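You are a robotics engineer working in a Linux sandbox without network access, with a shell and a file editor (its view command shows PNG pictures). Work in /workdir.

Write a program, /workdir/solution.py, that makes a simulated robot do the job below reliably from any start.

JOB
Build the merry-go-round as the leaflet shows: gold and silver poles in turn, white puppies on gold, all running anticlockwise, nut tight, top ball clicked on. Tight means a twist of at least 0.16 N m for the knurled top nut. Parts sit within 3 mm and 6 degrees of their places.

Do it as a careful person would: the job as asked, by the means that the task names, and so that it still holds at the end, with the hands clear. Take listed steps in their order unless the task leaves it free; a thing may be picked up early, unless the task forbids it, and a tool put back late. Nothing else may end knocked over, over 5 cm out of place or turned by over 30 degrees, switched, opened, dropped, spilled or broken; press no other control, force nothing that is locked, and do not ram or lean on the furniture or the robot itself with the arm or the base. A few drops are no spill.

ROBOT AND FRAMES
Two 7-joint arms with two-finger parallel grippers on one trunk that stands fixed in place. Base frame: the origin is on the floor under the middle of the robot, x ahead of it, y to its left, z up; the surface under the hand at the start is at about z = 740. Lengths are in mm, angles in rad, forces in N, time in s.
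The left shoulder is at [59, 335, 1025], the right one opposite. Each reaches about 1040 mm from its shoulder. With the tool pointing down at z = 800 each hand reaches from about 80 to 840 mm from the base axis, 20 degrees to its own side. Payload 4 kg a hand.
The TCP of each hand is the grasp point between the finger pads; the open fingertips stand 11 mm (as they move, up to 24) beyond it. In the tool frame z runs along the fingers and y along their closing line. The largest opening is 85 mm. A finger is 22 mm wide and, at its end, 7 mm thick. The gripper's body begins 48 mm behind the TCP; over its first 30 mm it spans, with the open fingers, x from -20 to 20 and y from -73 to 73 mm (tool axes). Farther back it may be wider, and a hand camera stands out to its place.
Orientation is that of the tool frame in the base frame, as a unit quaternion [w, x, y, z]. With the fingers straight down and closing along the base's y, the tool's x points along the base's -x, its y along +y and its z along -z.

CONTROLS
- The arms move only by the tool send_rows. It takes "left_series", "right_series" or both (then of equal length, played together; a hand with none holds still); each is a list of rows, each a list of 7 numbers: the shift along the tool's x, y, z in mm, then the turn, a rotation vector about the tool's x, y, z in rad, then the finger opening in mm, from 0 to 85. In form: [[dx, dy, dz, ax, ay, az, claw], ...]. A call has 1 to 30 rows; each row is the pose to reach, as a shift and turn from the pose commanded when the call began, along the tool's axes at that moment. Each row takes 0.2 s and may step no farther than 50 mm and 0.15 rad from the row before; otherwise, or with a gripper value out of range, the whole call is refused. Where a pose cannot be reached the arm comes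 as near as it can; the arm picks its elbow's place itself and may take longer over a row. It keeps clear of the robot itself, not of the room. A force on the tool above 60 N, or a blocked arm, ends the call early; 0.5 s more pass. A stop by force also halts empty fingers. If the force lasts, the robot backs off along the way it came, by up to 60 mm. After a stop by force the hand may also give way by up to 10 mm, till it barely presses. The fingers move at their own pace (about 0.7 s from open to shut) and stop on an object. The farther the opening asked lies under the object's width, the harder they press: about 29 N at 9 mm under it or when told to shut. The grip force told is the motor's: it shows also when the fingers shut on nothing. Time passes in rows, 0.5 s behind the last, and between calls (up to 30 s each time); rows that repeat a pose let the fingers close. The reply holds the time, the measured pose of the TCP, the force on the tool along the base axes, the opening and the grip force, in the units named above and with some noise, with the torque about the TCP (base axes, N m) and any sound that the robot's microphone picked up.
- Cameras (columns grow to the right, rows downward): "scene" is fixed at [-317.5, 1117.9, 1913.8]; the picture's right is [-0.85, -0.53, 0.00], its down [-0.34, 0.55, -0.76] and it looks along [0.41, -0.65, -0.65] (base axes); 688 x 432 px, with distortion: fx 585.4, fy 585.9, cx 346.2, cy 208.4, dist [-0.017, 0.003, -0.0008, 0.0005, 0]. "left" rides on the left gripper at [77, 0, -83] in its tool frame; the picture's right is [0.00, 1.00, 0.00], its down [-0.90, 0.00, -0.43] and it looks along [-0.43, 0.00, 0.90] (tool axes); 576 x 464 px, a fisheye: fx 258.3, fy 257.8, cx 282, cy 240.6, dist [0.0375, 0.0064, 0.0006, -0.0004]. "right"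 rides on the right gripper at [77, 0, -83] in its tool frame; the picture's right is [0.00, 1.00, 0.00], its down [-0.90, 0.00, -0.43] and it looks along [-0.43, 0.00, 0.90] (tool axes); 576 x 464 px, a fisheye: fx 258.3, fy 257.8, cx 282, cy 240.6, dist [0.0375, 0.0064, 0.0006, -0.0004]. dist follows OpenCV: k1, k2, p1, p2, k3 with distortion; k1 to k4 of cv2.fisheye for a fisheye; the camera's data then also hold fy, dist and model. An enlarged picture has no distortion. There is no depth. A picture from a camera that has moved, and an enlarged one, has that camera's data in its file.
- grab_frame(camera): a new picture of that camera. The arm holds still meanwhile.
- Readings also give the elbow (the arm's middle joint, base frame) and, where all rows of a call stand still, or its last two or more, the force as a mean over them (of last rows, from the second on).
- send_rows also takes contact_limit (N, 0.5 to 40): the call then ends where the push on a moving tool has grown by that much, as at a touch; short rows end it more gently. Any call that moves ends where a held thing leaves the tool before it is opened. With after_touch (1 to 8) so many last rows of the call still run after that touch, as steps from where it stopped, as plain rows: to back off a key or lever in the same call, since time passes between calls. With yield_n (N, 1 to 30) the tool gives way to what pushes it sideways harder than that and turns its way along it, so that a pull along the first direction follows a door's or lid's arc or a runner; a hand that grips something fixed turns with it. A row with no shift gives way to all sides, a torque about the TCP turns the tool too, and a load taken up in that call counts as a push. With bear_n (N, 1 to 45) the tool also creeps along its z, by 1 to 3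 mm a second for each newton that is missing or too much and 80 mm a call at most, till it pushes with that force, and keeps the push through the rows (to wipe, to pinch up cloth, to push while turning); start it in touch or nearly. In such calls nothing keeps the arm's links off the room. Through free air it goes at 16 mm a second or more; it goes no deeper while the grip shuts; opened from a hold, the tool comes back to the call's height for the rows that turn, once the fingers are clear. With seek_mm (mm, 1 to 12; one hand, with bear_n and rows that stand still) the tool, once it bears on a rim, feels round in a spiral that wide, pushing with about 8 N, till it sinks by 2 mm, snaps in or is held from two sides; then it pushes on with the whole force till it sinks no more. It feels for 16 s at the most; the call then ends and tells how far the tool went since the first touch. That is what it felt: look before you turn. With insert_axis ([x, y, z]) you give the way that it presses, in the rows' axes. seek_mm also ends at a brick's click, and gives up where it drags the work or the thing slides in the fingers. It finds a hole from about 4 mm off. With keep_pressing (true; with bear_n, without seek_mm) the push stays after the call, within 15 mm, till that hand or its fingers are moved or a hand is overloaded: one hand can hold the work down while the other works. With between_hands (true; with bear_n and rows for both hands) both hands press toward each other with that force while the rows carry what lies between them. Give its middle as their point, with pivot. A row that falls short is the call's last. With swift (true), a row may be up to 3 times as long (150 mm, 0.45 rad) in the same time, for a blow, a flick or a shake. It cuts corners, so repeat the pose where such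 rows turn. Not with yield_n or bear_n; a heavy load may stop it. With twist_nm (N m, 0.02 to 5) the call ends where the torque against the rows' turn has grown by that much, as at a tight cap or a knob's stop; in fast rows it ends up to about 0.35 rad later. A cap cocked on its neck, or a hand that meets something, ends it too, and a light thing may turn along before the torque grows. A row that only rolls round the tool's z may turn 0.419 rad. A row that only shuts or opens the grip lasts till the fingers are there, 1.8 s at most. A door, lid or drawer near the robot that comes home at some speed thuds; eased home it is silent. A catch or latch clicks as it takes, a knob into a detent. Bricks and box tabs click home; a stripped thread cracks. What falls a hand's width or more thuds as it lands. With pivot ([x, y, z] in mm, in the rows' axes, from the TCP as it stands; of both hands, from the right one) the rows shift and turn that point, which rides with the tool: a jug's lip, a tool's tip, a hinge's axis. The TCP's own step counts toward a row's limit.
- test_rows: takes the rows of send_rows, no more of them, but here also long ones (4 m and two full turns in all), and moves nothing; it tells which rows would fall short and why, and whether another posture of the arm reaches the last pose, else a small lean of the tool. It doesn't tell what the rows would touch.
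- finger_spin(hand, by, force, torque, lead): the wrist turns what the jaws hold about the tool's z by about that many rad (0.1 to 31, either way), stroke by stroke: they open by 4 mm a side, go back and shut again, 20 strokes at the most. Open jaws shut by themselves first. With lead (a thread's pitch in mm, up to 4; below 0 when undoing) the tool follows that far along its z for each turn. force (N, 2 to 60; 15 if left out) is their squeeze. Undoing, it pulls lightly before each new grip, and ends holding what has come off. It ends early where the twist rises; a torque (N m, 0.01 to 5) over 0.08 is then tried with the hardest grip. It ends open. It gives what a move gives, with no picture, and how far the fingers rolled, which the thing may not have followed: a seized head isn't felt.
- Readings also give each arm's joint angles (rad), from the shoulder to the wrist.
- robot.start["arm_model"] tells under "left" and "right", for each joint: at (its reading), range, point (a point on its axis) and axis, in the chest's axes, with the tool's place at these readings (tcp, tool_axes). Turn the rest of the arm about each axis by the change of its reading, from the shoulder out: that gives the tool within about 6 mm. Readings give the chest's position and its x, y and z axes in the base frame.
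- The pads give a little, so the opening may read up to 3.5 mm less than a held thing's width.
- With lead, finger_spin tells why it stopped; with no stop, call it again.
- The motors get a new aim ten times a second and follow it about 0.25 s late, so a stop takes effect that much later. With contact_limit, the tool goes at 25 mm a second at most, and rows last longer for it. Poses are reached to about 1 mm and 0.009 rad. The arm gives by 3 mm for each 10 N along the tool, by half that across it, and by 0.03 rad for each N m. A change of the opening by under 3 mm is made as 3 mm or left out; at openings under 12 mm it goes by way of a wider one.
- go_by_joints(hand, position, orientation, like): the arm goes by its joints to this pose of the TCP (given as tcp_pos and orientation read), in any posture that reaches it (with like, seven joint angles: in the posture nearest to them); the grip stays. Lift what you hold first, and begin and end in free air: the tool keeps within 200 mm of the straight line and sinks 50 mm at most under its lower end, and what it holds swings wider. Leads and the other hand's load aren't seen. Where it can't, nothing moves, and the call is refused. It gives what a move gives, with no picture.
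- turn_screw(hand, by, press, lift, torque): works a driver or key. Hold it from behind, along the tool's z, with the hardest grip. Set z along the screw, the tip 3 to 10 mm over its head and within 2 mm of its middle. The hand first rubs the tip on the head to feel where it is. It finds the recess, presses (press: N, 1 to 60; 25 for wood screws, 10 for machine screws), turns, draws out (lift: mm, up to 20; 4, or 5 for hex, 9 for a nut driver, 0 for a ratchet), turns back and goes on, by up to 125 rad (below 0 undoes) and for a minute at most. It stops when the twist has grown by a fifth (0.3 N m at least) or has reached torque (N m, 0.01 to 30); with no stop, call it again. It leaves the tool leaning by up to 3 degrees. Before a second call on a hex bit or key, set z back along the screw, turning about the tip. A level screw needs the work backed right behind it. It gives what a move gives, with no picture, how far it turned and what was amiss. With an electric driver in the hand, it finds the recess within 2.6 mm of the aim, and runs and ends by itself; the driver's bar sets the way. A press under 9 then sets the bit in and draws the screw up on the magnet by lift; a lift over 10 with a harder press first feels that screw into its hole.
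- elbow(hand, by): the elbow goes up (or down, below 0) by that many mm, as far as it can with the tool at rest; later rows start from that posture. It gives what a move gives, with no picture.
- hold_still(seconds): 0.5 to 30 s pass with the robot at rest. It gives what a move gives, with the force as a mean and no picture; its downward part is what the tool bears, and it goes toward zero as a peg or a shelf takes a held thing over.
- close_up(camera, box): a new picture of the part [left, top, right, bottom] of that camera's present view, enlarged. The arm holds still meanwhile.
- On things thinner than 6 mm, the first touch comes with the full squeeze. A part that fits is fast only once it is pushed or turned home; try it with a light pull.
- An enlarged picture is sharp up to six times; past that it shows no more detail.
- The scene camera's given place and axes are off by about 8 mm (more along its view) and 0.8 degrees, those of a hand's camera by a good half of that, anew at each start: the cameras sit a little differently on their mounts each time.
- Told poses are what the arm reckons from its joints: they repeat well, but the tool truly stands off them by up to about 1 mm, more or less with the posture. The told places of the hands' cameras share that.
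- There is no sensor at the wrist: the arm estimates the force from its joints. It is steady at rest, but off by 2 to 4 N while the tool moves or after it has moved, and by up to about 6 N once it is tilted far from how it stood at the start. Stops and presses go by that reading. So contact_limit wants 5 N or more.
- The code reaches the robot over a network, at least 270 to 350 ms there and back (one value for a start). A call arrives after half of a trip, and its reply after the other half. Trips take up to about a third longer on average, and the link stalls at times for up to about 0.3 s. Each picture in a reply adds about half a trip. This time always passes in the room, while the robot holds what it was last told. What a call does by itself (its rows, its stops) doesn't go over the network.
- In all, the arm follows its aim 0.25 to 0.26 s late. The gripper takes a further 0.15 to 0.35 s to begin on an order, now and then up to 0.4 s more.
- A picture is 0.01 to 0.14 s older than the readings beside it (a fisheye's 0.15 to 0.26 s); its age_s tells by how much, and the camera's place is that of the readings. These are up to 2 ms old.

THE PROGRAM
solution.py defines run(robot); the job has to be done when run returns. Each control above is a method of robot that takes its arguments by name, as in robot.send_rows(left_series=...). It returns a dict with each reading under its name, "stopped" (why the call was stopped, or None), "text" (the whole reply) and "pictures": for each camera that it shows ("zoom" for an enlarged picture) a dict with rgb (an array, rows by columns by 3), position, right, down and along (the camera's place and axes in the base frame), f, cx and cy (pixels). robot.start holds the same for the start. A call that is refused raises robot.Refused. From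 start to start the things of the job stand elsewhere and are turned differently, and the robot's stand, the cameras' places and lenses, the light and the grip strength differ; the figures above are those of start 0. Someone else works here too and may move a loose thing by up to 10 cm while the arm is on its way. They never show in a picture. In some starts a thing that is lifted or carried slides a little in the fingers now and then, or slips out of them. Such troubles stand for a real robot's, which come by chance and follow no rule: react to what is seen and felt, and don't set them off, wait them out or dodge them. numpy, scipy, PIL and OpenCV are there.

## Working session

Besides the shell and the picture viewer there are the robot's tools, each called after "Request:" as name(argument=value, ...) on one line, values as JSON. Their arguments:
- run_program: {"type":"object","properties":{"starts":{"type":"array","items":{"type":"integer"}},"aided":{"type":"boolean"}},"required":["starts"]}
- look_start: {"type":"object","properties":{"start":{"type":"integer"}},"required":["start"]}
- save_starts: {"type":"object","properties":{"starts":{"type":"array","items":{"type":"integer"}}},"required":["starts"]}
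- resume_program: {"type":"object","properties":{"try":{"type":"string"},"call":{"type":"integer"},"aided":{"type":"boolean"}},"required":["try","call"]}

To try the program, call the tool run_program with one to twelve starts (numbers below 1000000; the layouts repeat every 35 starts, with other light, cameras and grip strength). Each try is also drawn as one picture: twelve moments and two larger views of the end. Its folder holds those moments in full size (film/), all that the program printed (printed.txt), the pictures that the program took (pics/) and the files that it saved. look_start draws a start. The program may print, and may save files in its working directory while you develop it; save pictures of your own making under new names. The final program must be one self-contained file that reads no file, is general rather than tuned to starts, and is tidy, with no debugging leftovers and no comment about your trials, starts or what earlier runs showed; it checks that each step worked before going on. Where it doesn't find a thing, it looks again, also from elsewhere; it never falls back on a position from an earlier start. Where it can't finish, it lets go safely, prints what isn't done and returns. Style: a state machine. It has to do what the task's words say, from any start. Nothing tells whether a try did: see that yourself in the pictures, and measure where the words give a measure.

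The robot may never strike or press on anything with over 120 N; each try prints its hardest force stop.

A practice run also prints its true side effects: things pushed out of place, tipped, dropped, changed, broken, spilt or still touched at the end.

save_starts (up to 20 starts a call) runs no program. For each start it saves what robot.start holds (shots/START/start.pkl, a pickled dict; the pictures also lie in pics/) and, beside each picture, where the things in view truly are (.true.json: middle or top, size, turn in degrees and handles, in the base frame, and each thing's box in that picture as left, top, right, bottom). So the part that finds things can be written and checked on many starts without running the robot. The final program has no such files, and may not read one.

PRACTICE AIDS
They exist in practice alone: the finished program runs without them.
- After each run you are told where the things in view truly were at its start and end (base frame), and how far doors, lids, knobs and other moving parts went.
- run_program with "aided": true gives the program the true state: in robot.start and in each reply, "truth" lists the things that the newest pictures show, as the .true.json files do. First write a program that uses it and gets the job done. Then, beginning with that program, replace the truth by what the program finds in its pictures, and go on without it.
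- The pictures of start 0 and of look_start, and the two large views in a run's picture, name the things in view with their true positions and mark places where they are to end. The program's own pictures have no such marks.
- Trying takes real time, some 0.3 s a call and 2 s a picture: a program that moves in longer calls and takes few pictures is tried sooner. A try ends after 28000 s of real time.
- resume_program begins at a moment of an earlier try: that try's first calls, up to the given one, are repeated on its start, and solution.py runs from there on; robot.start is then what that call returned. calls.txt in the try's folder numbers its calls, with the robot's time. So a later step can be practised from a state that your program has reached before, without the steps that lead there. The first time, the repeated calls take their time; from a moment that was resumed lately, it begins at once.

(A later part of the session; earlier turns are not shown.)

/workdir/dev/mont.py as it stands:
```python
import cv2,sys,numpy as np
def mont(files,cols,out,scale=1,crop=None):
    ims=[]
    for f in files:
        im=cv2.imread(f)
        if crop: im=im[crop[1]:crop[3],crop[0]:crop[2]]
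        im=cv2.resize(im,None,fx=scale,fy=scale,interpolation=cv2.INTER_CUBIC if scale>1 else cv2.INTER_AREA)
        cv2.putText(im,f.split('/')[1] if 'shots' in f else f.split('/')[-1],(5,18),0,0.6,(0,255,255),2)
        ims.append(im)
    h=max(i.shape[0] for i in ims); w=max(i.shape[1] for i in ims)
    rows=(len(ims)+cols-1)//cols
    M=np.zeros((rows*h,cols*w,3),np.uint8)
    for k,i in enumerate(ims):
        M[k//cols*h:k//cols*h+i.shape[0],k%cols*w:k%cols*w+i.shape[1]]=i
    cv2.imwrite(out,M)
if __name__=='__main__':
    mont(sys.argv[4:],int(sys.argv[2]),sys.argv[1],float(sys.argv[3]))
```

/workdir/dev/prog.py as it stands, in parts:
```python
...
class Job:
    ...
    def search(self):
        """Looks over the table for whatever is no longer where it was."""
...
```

View /workdir/dev/m1.png

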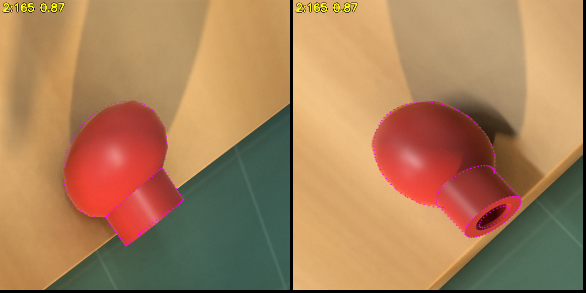

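```bash
cd /workdir; grep -n -A200 "choose top ball" runs/026_start10/log.txt | cut -c1-210 | sed -n 1,75p; ls runs/026_*/fits/*insert.jpg | awk -F/ '{a[$2]=$0} END{for(k in a) print a[k]}' | sort
```

```text
442:[846 t=1860 real=2535] choose top ball
443-[846 t=1860 real=2543] aim top ball
444-[846 t=1860 real=2543] inspect top ball
445-   meas#176 q=0.76 at [ 560.  -434.   751.9] d=[-1.1  0.7 -0.2] rot=[ -1.7 -14.1  23. ] lean=90.6
446-[853 t=1879 real=2560] grasp top ball
447-   pick right tilt 14 yaw 93 open 47.2 cost 9.53
448-   fit#177 q=0.60 at [ 560.  -434.1  751.8] d=[-0.1 -0.1 -0.1] rot=[ 0. -0.  0.] lean=90.6
449-  !! grasp: the top ball does not lie as it was measured
450-[856 t=1885 real=2564] recover top ball
451-[856 t=1885 real=2564] next_step top ball
452-   truth leans [('g', -19, 0), ('s', 41, 0), ('g', -139, 0), ('s', 161, 0), ('g', 101, 0), ('s', -79, 0)] table -79.0 0
453:[856 t=1885 real=2564] choose top ball
454-[856 t=1885 real=2571] aim top ball
455-[856 t=1885 real=2571] inspect top ball
456-   meas#178 q=0.96 at [ 559.7 -434.9  752.4] d=[-0.3 -0.8  0.6] rot=[  2.7 -11.1 -12.4] lean=101.5
457-[863 t=1901 real=2583] next_step top ball
458-   truth leans [('g', -19, 0), ('s', 41, 0), ('g', -139, 0), ('s', 161, 0), ('g', 101, 0), ('s', -79, 0)] table -79.0 0
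459:[863 t=1901 real=2583] choose top ball
460-[863 t=1901 real=2595] aim top ball
461-[863 t=1901 real=2595] inspect top ball
462-   meas#179 q=0.95 at [ 559.8 -435.1  752.4] d=[ 0.  -0.2 -0.1] rot=[ 0.3 -0.5 -0.3] lean=101.9
463-[869 t=1918 real=2608] grasp top ball
464-   pick right tilt 22 yaw 80 open 46.1 cost 4.24
465-   fit#180 q=0.92 at [ 559.8 -434.9  752.6] d=[0.  0.2 0.2] rot=[-0. -0. -0.] lean=101.9
466-[876 t=1930 real=2618] insert top ball
467-   held#181 q=1.00 at [399.1 -80.6 762.7] d=[ 0.5 -0.2  0.3] rot=[ 0.  -0.  -0.1] lean=76.6
468-[883 t=1943 real=2635] release top ball
469-[885 t=1947 real=2638] next_step top ball
470-   truth leans [('g', -19, 0), ('s', 41, 0), ('g', -139, 0), ('s', 161, 0), ('g', 101, 0), ('s', -79, 0)] table -79.0 0
471:[885 t=1947 real=2638] choose top ball
472-[885 t=1947 real=2638] aim top ball
473-   loc#182 q=0.85 at [580.  -23.  938.7] d=[ 0.1  0.1 -0.7] rot=[-0.  0.  0.] lean=0.0
474-[891 t=1958 real=2648] inspect top ball
475-   meas#183 q=1.00 at [399.7 -79.1 751.7] d=[-0.3  0.9 -0.2] rot=[ 0.8 -0.   0.3] lean=76.5
476-[897 t=1975 real=2662] grasp top ball
477-   pick right tilt 1 yaw 0 open 39 cost 1.39
478-   fit#184 q=0.99 at [399.9 -79.3 751.8] d=[ 0.2 -0.3  0.1] rot=[-0. -0.  0.] lean=76.5
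479-[904 t=1987 real=2671] insert top ball
480-   REFUSED go_by_joints it found no way there; nothing moved {'hand': 'right', 'position': [578.978, -39.352, 1020.0], 'orientation': [0.448, -0.54, 0.575, 0.421], 'like': [-0.116, 0.769, -0.174, 1.646, -1.
481-   held#185 q=0.71 at [580.  -22.6 972.8] d=[  1.1  -0.1 -10.4] rot=[10.3 -0.4 -0. ] lean=10.1
482-   fit#186 q=0.00 at [579.8 -23.1 939.7] d=[-0.2 -0.2  1. ] rot=[-0. -0.  0.] lean=0.0
483-[913 t=2010 real=2696] release top ball
484-[915 t=2013 real=2700] check top ball
485-   loc#187 q=0.11 at [580.1 -23.  958.3] d=[ 0.1 -0.  -3. ] rot=[0. 0. 0.] lean=0.0
486-   loc#188 q=0.40 at [579.5 -23.1 963.5] d=[-0.5 -0.1  2.3] rot=[0.  0.  0.1] lean=0.0
487-  !! check: the top ball is not in its place
488-[922 t=2018 real=2707] recover top ball
489-[922 t=2018 real=2707] search top ball
490-    moved: [('top ball', [580, -23, 961], [480, 13, 752], 77)]
491-[944 t=2055 real=2737] next_step top ball
492-   truth leans [('g', -19, 0), ('s', 41, 0), ('g', -139, 0), ('s', 161, 0), ('g', 101, 0), ('s', -79, 0)] table -79.0 0
493:[944 t=2055 real=2737] choose top ball
494-[944 t=2055 real=2739] inspect top ball
495-   meas#189 q=0.97 at [480.5  12.7 752.1] d=[ 0.2 -0.1  0.2] rot=[ 0.2  0.4 10.3] lean=76.5
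496-[950 t=2076 real=2755] next_step top ball
497-   truth leans [('g', -19, 0), ('s', 41, 0), ('g', -139, 0), ('s', 161, 0), ('g', 101, 0), ('s', -79, 0)] table -79.0 0
498:[950 t=2076 real=2755] choose top ball
499-[950 t=2076 real=2765] aim top ball
500-[953 t=2094 real=2776] inspect top ball
501-   meas#190 q=0.94 at [480.6  13.3 752.2] d=[0.1 0.6 0. ] rot=[-0.2 -0.5  0. ] lean=76.5
502-[960 t=2109 real=2789] grasp top ball
503-   pick left tilt 29 yaw -26 open 47.2 cost 7.93
504-   fit#191 q=0.96 at [481.1  13.  752.7] d=[ 0.4 -0.3  0.6] rot=[ 0.  0. -0.] lean=76.5
505-[968 t=2129 real=2805] insert top ball
506-   REFUSED go_by_joints it found no way there; nothing moved {'hand': 'left', 'position': [420.138, 447.788, 1200.0], 'orientation': [0.178, 0.726, 0.64, -0.178], 'like': [-1.109, 0.444, -0.897, 1.06, -0.15
507-   REFUSED go_by_joints it found no way there; nothing moved {'hand': 'left', 'position': [420.138, 447.788, 1200.0], 'orientation': [0.178, 0.726, 0.64, -0.178], 'like': [-1.109, 0.444, -0.897, 1.06, -0.15
508-   held#192 q=0.89 at [423.5 438.9 764.5] d=[ 1.  -0.4  1.4] rot=[-0.1  0.5  0.1] lean=76.8
509-[977 t=2154 real=2830] release top ball
510-[979 t=2157 real=2833] next_step top ball
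511-   truth leans [('g', -19, 0), ('s', 41, 0), ('g', -139, 0), ('s', 161, 0), ('g', 101, 0), ('s', -79, 0)] table -79.0 0
512:[979 t=2157 real=2833] choose top ball
513-[979 t=2157 real=2833] aim top ball
514-   loc#193 q=0.92 at [579.6 -23.8 939.9] d=[-0.5 -0.8  1.2] rot=[ 0.  0. -0.] lean=0.0
515-[986 t=2167 real=2841] inspect top ball
516-   meas#194 q=0.97 at [418.1 436.2 752.3] d=[-1.9 -3.8  0.4] rot=[ 0.2 -0.  -2.7] lean=76.5
runs/026_start10/fits/200_insert.jpg
runs/026_start11/fits/164_insert.jpg
runs/026_start12/fits/167_insert.jpg
runs/026_start13/fits/157_insert.jpg
runs/026_start15/fits/017_insert.jpg
runs/026_start16/fits/166_insert.jpg
runs/026_start2/fits/149_insert.jpg
runs/026_start3/fits/050_insert.jpg
runs/026_start4/fits/160_insert.jpg
runs/026_start6/fits/239_insert.jpg
runs/026_start8/fits/086_insert.jpg
runs/026_start9/fits/169_insert.jpg
```

```bash
cd /workdir; r=runs/026_start; python3 dev/mont.py dev/m1.png 4 0.55 ${r}10/fits/185_insert.jpg ${r}10/fits/199_insert.jpg ${r}11/fits/163_insert.jpg ${r}12/fits/166_insert.jpg ${r}13/fits/156_insert.jpg ${r}16/fits/165_insert.jpg ${r}4/fits/159_insert.jpg ${r}6/fits/238_insert.jpg; grep -h "held#" runs/026_*/log.txt | awk '{q=substr($2,3)+0; if (q<0.75) print}' | cut -c1-140; grep -h "held#" runs/026_*/log.txt | wc -l; grep -h "held#" runs/026_*/log.txt | python3 -c "
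import sys,re
for l in sys.stdin:
    m=re.search(r'd=\[(.*?)\] rot=\[(.*?)\]',l); d=[float(x) for x in m[1].split()]; r=[float(x) for x in m[2].split()]
    if max(map(abs,d))>2 or max(map(abs,r))>2: print(l[:120].rstrip())"
```

```text
   held#185 q=0.71 at [580.  -22.6 972.8] d=[  1.1  -0.1 -10.4] rot=[10.3 -0.4 -0. ] lean=10.1
   held#96 q=0.73 at [507.5  21.9 896.7] d=[ 0.2 -0.1  0.2] rot=[-0.3  0.1 -0. ] lean=0.7 true-[-0.7 -0.2 -0.7]
   held#78 q=0.65 at [402.6  86.8 897.1] d=[0.1 0.2 0.9] rot=[ 0.5  1.2 -0.2] lean=1.4 true-[ 0.6 -0.4 -1.1]
   held#82 q=0.72 at [351.9 126.2 896. ] d=[ 0.3 -0.  -0. ] rot=[-0.5 -0.   0.1] lean=0.5 true-[-0.2 -0.5 -1.1]
   held#10 q=0.67 at [546.1 -33.3 980.2] d=[ 0.3 -0.1 -2.1] rot=[-0.8  0.2 -0.1] lean=0.8 true-[-0.   1.5  1.2]
   held#82 q=0.72 at [526.9 -94.2 896.7] d=[0.1 0.2 0.2] rot=[-0.1 -0.1 -0. ] lean=0.2 true-[-0.6 -0.1 -0.8]
   held#93 q=0.73 at [565.6  27.8 896.9] d=[ 0.2 -0.  -0.1] rot=[-0.4  0.4 -0. ] lean=0.7 true-[ 0.1 -0.1 -1. ]
   held#159 q=0.54 at [560.8   9.4 984.1] d=[-0.8 -0.1  0. ] rot=[ 0. -0. -0.] lean=0.1
   held#78 q=0.69 at [515.2  87.7 897.7] d=[ 0.  -0.3  0.4] rot=[ 0.1  0.3 -0.2] lean=0.2 true-[-0.5  0.  -0.8]
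   held#85 q=0.47 at [509.9 161.4 888.1] d=[ 0.5  0.3 -0.8] rot=[-2.5 -2.4  0. ] lean=3.5 true-[-5.5  4.2 32.8]
   held#71 q=0.73 at [476.  -20.9 896.9] d=[ 0.1 -0.  -0.1] rot=[-0.4  0.4 -0.1] lean=0.4 true-[ 0.1  0.2 -1. ]
   held#78 q=0.73 at [366.9 -39.2 893.8] d=[-0.1  0.1 -2.4] rot=[ 2.1 -0.6  0. ] lean=2.2 true-[ 0.4  0.3 -0.7]
   held#114 q=0.72 at [486.9 -83.7 896.4] d=[ 0.  -0.1  0.3] rot=[-0.6 -0.  -0. ] lean=0.7 true-[-0.3 -0.5 -1.4]
   held#168 q=0.70 at [426.1 -62.7 984.8] d=[ 0.2 -0.4  1.4] rot=[-9.9  4.4  0. ] lean=10.7
219
   held#72 q=0.84 at [641.9 -45.  893. ] d=[-0.2 -0.2 -3.2] rot=[0.4 1.  0.1] lean=0.7 true-[ 0.5 -0.4 -1. ]
   held#154 q=0.96 at [579.5 -23.9 997. ] d=[-0.1 -0.1 -7.9] rot=[0.3 0.4 0. ] lean=0.5
   held#185 q=0.71 at [580.  -22.6 972.8] d=[  1.1  -0.1 -10.4] rot=[10.3 -0.4 -0. ] lean=10.1
   held#55 q=0.89 at [352.4 126.9 878.5] d=[ -0.    0.2 -10.2] rot=[0.4 1.  0. ] lean=1.1 true-[ 0.2 -0.4 10.5]
   held#10 q=0.67 at [546.1 -33.3 980.2] d=[ 0.3 -0.1 -2.1] rot=[-0.8  0.2 -0.1] lean=0.8 true-[-0.   1.5  1.2]
   held#49 q=0.79 at [425.8 -96.7 885.4] d=[-0.   0.1 -2.4] rot=[ 2.7 -8.2 -0. ] lean=8.8 true-[-5.4 -3.3  1.2]
   held#32 q=0.77 at [482.3  24.9 983.4] d=[-0.3 -0.1 -2.9] rot=[2.2 1.1 0. ] lean=2.2 true-[-0.3 -3.   2.6]
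   held#35 q=0.97 at [482.6  25.6 981.9] d=[ 0.1 -0.2 -3.7] rot=[-1.1 -0.4 -0. ] lean=1.0 true-[-1.6 -0.6  1.1]
   held#38 q=0.90 at [483.3  24.8 978.6] d=[ 0.1 -0.4 -7.6] rot=[ 2.3  1.4 -0. ] lean=2.8 true-[-0.3 -1.8  2.4]
   held#85 q=0.47 at [509.9 161.4 888.1] d=[ 0.5  0.3 -0.8] rot=[-2.5 -2.4  0. ] lean=3.5 true-[-5.5  4.2 32.8]
   held#78 q=0.73 at [366.9 -39.2 893.8] d=[-0.1  0.1 -2.4] rot=[ 2.1 -0.6  0. ] lean=2.2 true-[ 0.4  0.3 -0.7]
   held#168 q=0.70 at [426.1 -62.7 984.8] d=[ 0.2 -0.4  1.4] rot=[-9.9  4.4  0. ] lean=10.7
```

View /workdir/dev/m1.png

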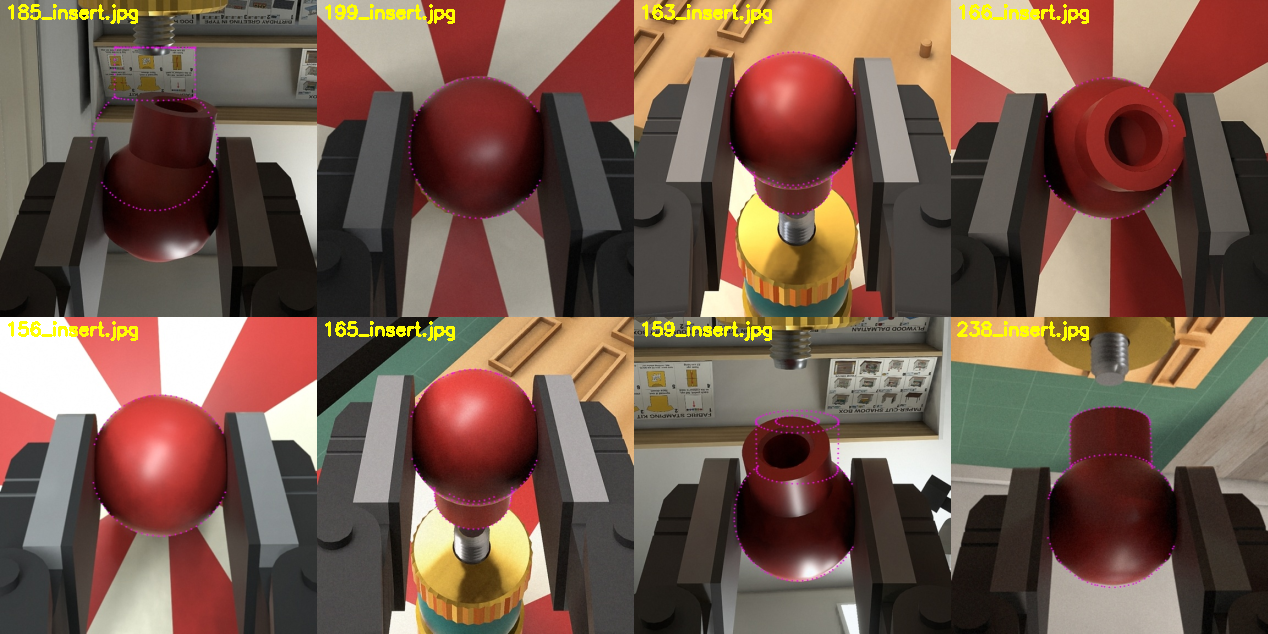

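```bash
cd /workdir; grep -n -B14 -A40 "held#49" runs/026_start3/log.txt | cut -c1-230 | head -90; r=runs/026_start3/fits; python3 dev/mont.py dev/m1.png 2 0.9 $r/049_insert.jpg $r/050_insert.jpg $r/051_check.jpg $r/048_grasp.jpg
```

```text
131-[322 t=642 real=785] check gold pole
132-   loc#45 q=0.95 at [438.  -32.9 783.7] d=[0.2 0.2 0.4] rot=[-2.2 -2.1 -0. ] lean=3.2 true-[-0.4 -0.5  0.4]
133-[323 t=642 real=786] done gold pole
134-[323 t=642 real=786] next_step silver pole
135-   truth leans [('g', 19, 0), ('g', 139, 3), ('s', 79, 0)] table -101.0 0
136-[323 t=642 real=786] choose silver pole
137-[323 t=642 real=787] aim silver pole
138-   loc#46 q=0.82 at [486.8 -75.  785.9] d=[ 0.7  0.1 -0. ] rot=[ 0.2  0.2 -0.5] lean=0.3 true-[-0.8 -1.   0.3]
139-[330 t=653 real=798] inspect silver pole
140-   meas#47 q=0.88 at [ 373.6 -320.9  806.9] d=[-0.6 -1.7  1.4] rot=[-0.1  0.1  0.3] lean=0.1 true-[-0.6 -0.1 -0.9]
141-[336 t=668 real=813] grasp silver pole
142-   pick right tilt 0 yaw -180 open 20 cost 0.01
143-   fit#48 q=0.87 at [ 373.9 -321.   806.7] d=[ 0.3 -0.1 -0.1] rot=[ 0. -0. -0.] lean=0.1 true-[-0.9  0.  -0.7]
144-[343 t=680 real=826] insert silver pole
145:   held#49 q=0.79 at [425.8 -96.7 885.4] d=[-0.   0.1 -2.4] rot=[ 2.7 -8.2 -0. ] lean=8.8 true-[-5.4 -3.3  1.2]
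146-   fit#50 q=0.95 at [486.4 -75.3 785.7] d=[-0.4 -0.3 -0.1] rot=[-0.   0.   0.2] lean=0.3 true-[-0.4 -0.7  0.5]
147-[351 t=693 real=845] release silver pole
148-[353 t=696 real=849] check silver pole
149-   loc#51 q=0.00 at [426.1 -95.3 783.2] d=[0. 0. 0.] rot=[0. 0. 0.] lean=0.3 true-[  8.9   3.4 -11.2]
150-   loc#52 q=0.44 at [426.1 -95.4 781.5] d=[ 0.  -0.  -1.6] rot=[0.4 0.2 0. ] lean=0.7 true-[ 8.9  3.6 -9.5]
151-  !! check: the silver pole is not in its place
152-[360 t=702 real=859] recover silver pole
153-[360 t=702 real=859] next_step silver pole
154-   truth leans [('g', 19, 0), ('g', 139, 3), ('s', 79, 0)] table -101.0 0
155-[360 t=702 real=859] choose silver pole
156-[360 t=702 real=859] aim silver pole
157-   loc#53 q=0.78 at [486.6 -75.4 785.8] d=[-0.3 -0.4 -0.1] rot=[-0.2 -0.  -0. ] lean=0.2 true-[-0.6 -0.6  0.3]
158-[366 t=709 real=871] inspect silver pole
159-   meas#54 q=0.53 at [436.4 -97.7 799.3] d=[ 10.3  -2.1 -26.9] rot=[-20.5  17.3 -22.5] lean=26.3 true-[-0.8  6.2 16.2]
160-  !! inspect: the silver pole is not where it was
161-[372 t=716 real=882] recover silver pole
162-[372 t=716 real=882] search silver pole
163-    moved: [('silver pole', [426, -96, 826], [375, -283, 806], 0)]
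164-[403 t=770 real=963] next_step silver pole
165-   truth leans [('g', 19, 0), ('g', 139, 3), ('s', 79, 0)] table -101.0 0
166-[403 t=770 real=963] choose silver pole
167-[403 t=770 real=964] inspect silver pole
168-   meas#55 q=0.91 at [ 374.  -282.5  806.4] d=[-1.5  0.2  0.4] rot=[-0.   0.   0.2] lean=0.0 true-[-1.  -0.4 -0.4]
169-[409 t=800 real=987] next_step silver pole
170-   truth leans [('g', 19, 0), ('g', 139, 3), ('s', 79, 0)] table -101.0 0
171-[409 t=800 real=987] choose silver pole
172-[409 t=800 real=988] inspect silver pole
173-   meas#56 q=0.93 at [ 374.1 -282.9  806.7] d=[ 0.1 -0.3  0.3] rot=[ 0.1 -0.1 -0.3] lean=0.1 true-[-1.1 -0.1 -0.7]
174-[416 t=809 real=997] next_step silver pole
175-   truth leans [('g', 19, 0), ('g', 139, 3), ('s', 79, 0)] table -101.0 0
176-[416 t=809 real=997] choose silver pole
177-[416 t=809 real=998] inspect silver pole
178-   meas#57 q=0.90 at [ 374.2 -282.8  806.7] d=[0.1 0.1 0. ] rot=[0.  0.1 0.3] lean=0.1 true-[-1.2 -0.2 -0.7]
179-[423 t=819 real=1008] next_step silver pole
180-   truth leans [('g', 19, 0), ('g', 139, 3), ('s', 79, 0)] table -101.0 0
181-[423 t=819 real=1008] choose silver pole
182-[423 t=819 real=1009] inspect silver pole
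183-   meas#58 q=0.92 at [ 374.2 -282.8  806.8] d=[-0.   0.   0.1] rot=[-0.  -0.  -0.2] lean=0.0 true-[-1.2 -0.2 -0.8]
184-[430 t=829 real=1019] next_step silver pole
185-   truth leans [('g', 19, 0), ('g', 139, 3), ('s', 79, 0)] table -101.0 0
```

View /workdir/dev/m1.png

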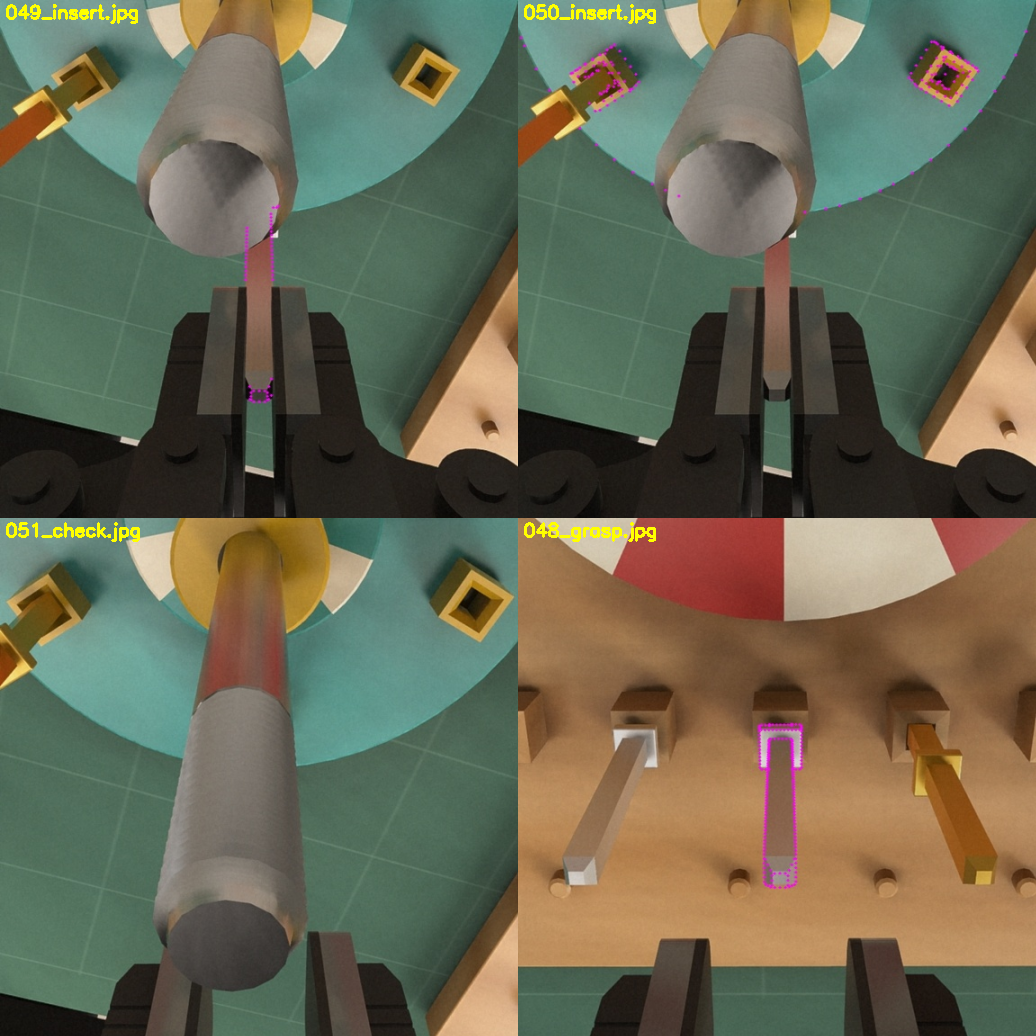

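```bash
cd /workdir; python3 dev/sl.py runs/026_start8 | cut -c1-700 | head -120
```

```text
===== runs/026_start8

[0 0s] bearing ring:
    calibrate 8 q 0.85 [480.6  26.5 740. ] [-2.14  0.07 -4.35] [-0.1  -0.3   0.54]
   
    calibrate 8 q 0.85 [480.4  25.6 740. ] [2.04 0.44 8.02] [-0.14  0.    0.25]
   
    [('leaflet', [739, -21, 874]), ('pole tray', [487, -237, 759]), ('puppy tray', [485, 262, 760]), ('base', [481, 27, 850]), ('turntable', [544, 262, 772]), ('canopy', [543, -220, 782]), ('bearing ring', [370, -252, 762]), ('drum', [409, -69, 764]), ('spacer', [370, -206, 774]), ('top ball', [512, -384, 752]), ('nut', [416, -377, 746]), ('bead', [370, -295, 766])]
   
[74 161s] bearing ring: m1:.96/1.9 (L t20 y45)
    travel stuck the left arm has no free way stuck_80.pkl
   
    !! grasp: the left arm has no free way
    <recover@80>
[80 194s] bearing ring: m2:.95 (L t20 y44) f3:.86
    travel stuck the left arm has no free way stuck_93.pkl
   
    !! insert: the left arm has no free way
    <recover@93> <search@94>
    moved: [('bearing ring', None, [415, -370, 745], 0)]
    h4:.82
[128 300s] bearing ring: l5:.98/1.6 m6:.96 (L t39 y150) f7:.92 REF REF h8:.86 f9:.95 l10:.99
[163 385s] turntable: l11:.90/0.9 m12:.83/1.9 (L t40 y-90) f13:.86 h14:.86 f15:.00 l16:.96
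[194 442s] drum: l17:.88/1.7 m18:.97/1.1 (R t18 y80) f19:.88 REF h20:.99 f21:.00 {225 touch z953.9} {226 touch z953.8}
    !! insert: the drum sticks
    <recover@226> l22:.88 h23:.99 f24:.00 {242 touch z953.9} {243 touch z953.9}
    !! insert: the drum sticks
    <recover@243> <search@244>
    moved: [('drum', None, [493, -574, 763], 90)]
    REF REF REF REF l25:.75 h26:.99 f27:.00 {292 touch z954.0} {293 touch z954.0}
    !! insert: the drum sticks
    <recover@293> REF REF REF l28:.68 REF REF REF h29:1 f30:.00 {317 touch z953.6} {318 touch z953.6}
    !! insert: the drum sticks
    <recover@318> <search@319>
    moved: []
   
    travel stuck the right arm has no free way stuck_339.pkl
   
    !! aim: the right arm has no free way
    <recover@339>
    travel stuck the right arm has no free way stuck_341.pkl
   
    !! aim: the right arm has no free way
    <recover@341> <search@341>
    moved: [('drum', [493, -574, 763], [408, -614, 763], 90)]
    l31:.83 h32:.77/2.9 f33:.00 {374 touch z979.5} {375 touch z979.4} {378 touch z979.5} {379 touch z979.7} {382 touch z979.4} {383 touch z979.4} {386 touch z979.4} {387 touch z979.4} {390 touch z979.5} {391 touch z979.4} {394 touch z979.6} {395 touch z979.5} {398 touch z979.5} {399 touch z979.7} {402 touch z979.6} {403 touch z979.6} {406 touch z979.6} {407 touch z979.6} {410 touch z979.3} {411 touch z979.2} {414 touch z979.4} {415 touch z979.4} {419 touch z955.2} {420 touch z955.2}
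    !! insert: the drum sticks
    <recover@420> l34:.90 h35:.97/3.7 f36:.00 {436 touch z960.4} {437 touch z960.4}
    !! insert: the drum sticks
    <recover@437> <search@438>
    moved: []
    l37:.85 h38:.90/7.6 f39:.00 l40:.97/2.4
[482 1031s] spacer: l41:.77/1.8 m42:1/1.8 (R t36 y-62) f43:.99 REF h44:.95/0.9 f45:.89 l46:1/2.4
[514 1102s] gold pole: l47:.89/1.4 m48:.90/2.3 (R t0 y90) f49:.90 h50:.96 f51:.95 l52:1/0.9
[547 1161s] silver pole:
    truth leans [('g', -169, 0)] table -109.0 0
    l53:.95/1.0 m54:.93/2.0 (R t15 y90) f55:.94 h56:.99 f57:.87 l58:.90/2.0
[579 1219s] gold pole:
    truth leans [('g', -166, 4), ('s', -108, 0)] table -109.0 0
    l59:.81 m60:.94/1.9 (R t15 y90) f61:.92 h62:.98 f63:.90 l64:.95
[612 1275s] silver pole:
    truth leans [('g', -166, 4), ('g', -49, 0), ('s', -108, 0)] table -109.0 0
    l65:.90 m66:.93/2.2 (R t0 y180) f67:.96 h68:.97 f69:.91 l70:.98
[644 1328s] gold pole:
    truth leans [('s', 12, 0), ('g', -166, 4), ('g', -48, 0), ('s', -108, 0)] table -109.0 0
    l71:.90/0.9 m72:.88/2.2 (R t0 y-177) f73:.94 h74:.94 f75:.95 l76:1
[676 1387s] silver pole:
    truth leans [('g', 71, 0), ('s', 12, 0), ('g', -166, 4), ('g', -48, 0), ('s', -108, 0)] table -109.0 0
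    l77:.87 m78:.87/1.9 (R t0 y-180) f79:.94 {696 LOST z897.6}
    !! grasp: the silver pole slipped out of the fingers
    <recover@696>
[698 1430s] silver pole:
    truth leans [('g', 71, 0), ('s', 12, 0), ('g', -166, 4), ('g', -48, 0), ('s', -108, 0)] table -109.0 0
    l80:.87 m81:.83/1.0 (R t1 y168) f82:.82
    travel stuck the right arm did not arrive: None stuck_721.pkl
   
    !! insert: the right arm did not arrive: None
    <recover@721> <search@721> {725 None {'heard': 'thud'}  right: F=[-0.4, 1.6, 0.5] w=5.9 p=[449.7, -459.1, 880.1] z880.1}
    moved: [('pole tray', [487, -237, 759], [493, 336, 759], 0), ('base', [481, 26, 848], [481, 25, 848], 0), ('turntable', [481, 25, 786], [481, 25, 786], 0), ('canopy', [543, -220, 782], [437, -488, 764], 0), ('bearing ring', [481, 26, 767], [481, 25, 767], 0), ('drum', [481, 26, 820], [481, 25, 820], 0), ('spacer', [481, 26, 859], [481, 25, 859], 0), ('top ball', [512, -384, 752], [373, -536, 752], 77), ('bead', [370,
    l83:.19/2.9
    !! aim: the turntable is not where it was
    <recover@749> <search@749>
    moved: [('base', [481, 25, 848], [547, 107, 848], 0), ('turntable', [481, 25, 786], [547, 107, 786], 0), ('bearing ring', [481, 25, 767], [547, 107, 767], 0), ('drum', [481, 25, 820], [547, 107, 820], 0), ('spacer', [481, 25, 859], [547, 107, 859], 0), ('nut', [416, -377, 746], [450, -406, 746], 0), ('gold pole', [418, 12, 826], [484, 99, 826], 0), ('silver pole', [460, -36, 826], [522, 48, 826], 0), ('gold pole', [5
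    l84:.93/2.4 h85:.47/1.0 f86:.81 l87:.46/3.3 l88:.35
    !! check: the silver pole is not in its place
    <recover@794> <search@794>
    moved: [('top ball', [373, -536, 752], [513, -423, 752], 77), ('silver pole', [510, 160, 827], [420, 358, 763], 92), ('white puppy', [358, -502, 746], [418, 383, 778], 0), ('brown puppy', [556, -414, 760], [426, 306, 778], 0)]
   
[826 1701s] silver pole:
    truth leans [('g', 67, 0), ('s', 10, 4), ('g', -174, 0), ('g', -52, 4), ('s', -114, 0)] table -113.0 0
   
    !! inspect: there is no clear view
    <recover@826>
[826 1701s] silver pole:
    truth leans [('g', 67, 0), ('s', 10, 4), ('g', -174, 0), ('g', -52, 4), ('s', -114, 0)] table -113.0 0
   
    !! inspect: there is no clear view
    <recover@826> <search@826>
    moved: []
   
[846 1767s] silver pole:
    truth leans [('g', 67, 0), ('s', 10, 4), ('g', -174, 0), ('g', -52, 4), ('s', -114, 0)] table -113.0 0
   
    !! inspect: there is no clear view
    <recover@848>
[848 1781s] silver pole:
    truth leans [('g', 67, 0), ('s', 10, 4), ('g', -174, 0), ('g', -52, 4), ('s', -114, 0)] table -113.0 0
   
    !! inspect: there is no clear view
    <recover@848> <search@848>
    moved: []
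   
[877 1841s] silver pole:
    truth leans [('g', 67, 0), ('s', 10, 4), ('g', -174, 0), ('g', -52, 4), ('s', -114, 0)] table -113.0 0
   
    !! inspect: there is no clear view
    <give_up@879>
    !! Not done: silver pole (choose), white puppy (choose), white puppy (choose), white puppy (choose), brown puppy (choose), brown puppy (choose), brown puppy (choose), turntable (review), canopy (choose), bead (choose), nut (choose), nut (screw), top ball (choose), top ball (click)
   
```

```bash
cd /workdir; grep -n -A24 "^\[696 " runs/026_start8/log.txt | cut -c1-250; sed -n 690,725p runs/026_start8/calls.txt | cut -c1-200; r=runs/026_start8/fits; python3 dev/mont.py dev/m1.png 2 0.6 $r/081_inspect.jpg $r/082_grasp.jpg $r/020_insert.jpg $r/038_insert.jpg
```

```text
302:[696 t=1427 real=1820] recover silver pole
303-[698 t=1430 real=1826] next_step silver pole
304-   truth leans [('g', 71, 0), ('s', 12, 0), ('g', -166, 4), ('g', -48, 0), ('s', -108, 0)] table -109.0 0
305-[698 t=1430 real=1826] choose silver pole
306-[698 t=1430 real=1826] aim silver pole
307-   loc#80 q=0.87 at [480.9  25.5 785.8] d=[-0.3 -0.5  0. ] rot=[-0.1 -0.  -0.1] lean=0.1 true-[-0.9 -0.5  0.2]
308-[704 t=1442 real=1840] inspect silver pole
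309-   meas#81 q=0.83 at [ 423.7 -221.2  806.3] d=[-0.2 -0.9  0.3] rot=[   0.4    0.9 -101.7] lean=0.6 true-[-0.7 -0.  -0.3]
310-[711 t=1459 real=1860] grasp silver pole
311-   pick right tilt 1 yaw 168 open 20 cost 0.94
312-   fit#82 q=0.82 at [ 423.8 -220.5  806.4] d=[0.1 0.7 0. ] rot=[-0.  0.  0.] lean=0.6 true-[-0.8 -0.8 -0.4]
313-[718 t=1477 real=1874] insert silver pole
314-   travel stuck the right arm did not arrive: None stuck_721.pkl
315-  !! insert: the right arm did not arrive: None
316-[721 t=1486 real=1914] recover silver pole
317-[721 t=1486 real=1914] search silver pole
318-   call 725 send_rows stopped=None {'heard': 'thud'}  right: F=[-0.4, 1.6, 0.5] w=5.9 p=[449.7, -459.1, 880.1]
319-    moved: [('pole tray', [487, -237, 759], [493, 336, 759], 0), ('base', [481, 26, 848], [481, 25, 848], 0), ('turntable', [481, 25, 786], [481, 25, 786], 0), ('canopy', [543, -220, 782], [437, -488, 764], 0), ('bearing ring', [481, 26, 767], [4
320-[740 t=1519 real=2255] aim silver pole
321-   loc#83 q=0.19 at [483.2  26.6 786. ] d=[2.3 1.8 0.2] rot=[0.  0.  8.8] lean=0.0 true-[64.8 81.4  0. ]
322-  !! aim: the turntable is not where it was
323-[749 t=1566 real=2299] recover silver pole
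324-[749 t=1566 real=2299] search silver pole
325-    moved: [('base', [481, 25, 848], [547, 107, 848], 0), ('turntable', [481, 25, 786], [547, 107, 786], 0), ('bearing ring', [481, 25, 767], [547, 107, 767], 0), ('drum', [481, 25, 820], [547, 107, 820], 0), ('spacer', [481, 25, 859], [547, 107,
326-[770 t=1600 real=2341] aim silver pole
690 1415.8 s test_rows
691 1417.7 s send_rows
692 1418.1 s close_up
693 1421.2 s send_rows
694 1422.8 s send_rows
695 1424.8 s send_rows
696 1426.6 s send_rows
697 1428.4 s send_rows
698 1430.3 s send_rows
699 1435.7 s go_by_joints
700 1437.2 s send_rows
701 1437.5 s close_up
702 1441.0 s go_by_joints
703 1442.5 s send_rows
704 1442.9 s close_up
705 1448.1 s send_rows
706 1454.6 s go_by_joints
707 1456.3 s send_rows
708 1456.6 s close_up
709 1457.1 s test_rows
710 1459.2 s send_rows
711 1459.5 s close_up
712 1465.5 s test_rows
713 1467.4 s send_rows
714 1467.8 s close_up
715 1470.9 s send_rows
716 1472.6 s send_rows
717 1474.5 s send_rows
718 1476.6 s send_rows
719 1478.4 s send_rows
720 1483.5 s go_by_joints
721 1485.5 s send_rows
722 1487.5 s send_rows
723 1488.7 s send_rows
724 1492.2 s go_by_joints
725 1494.7 s send_rows
```

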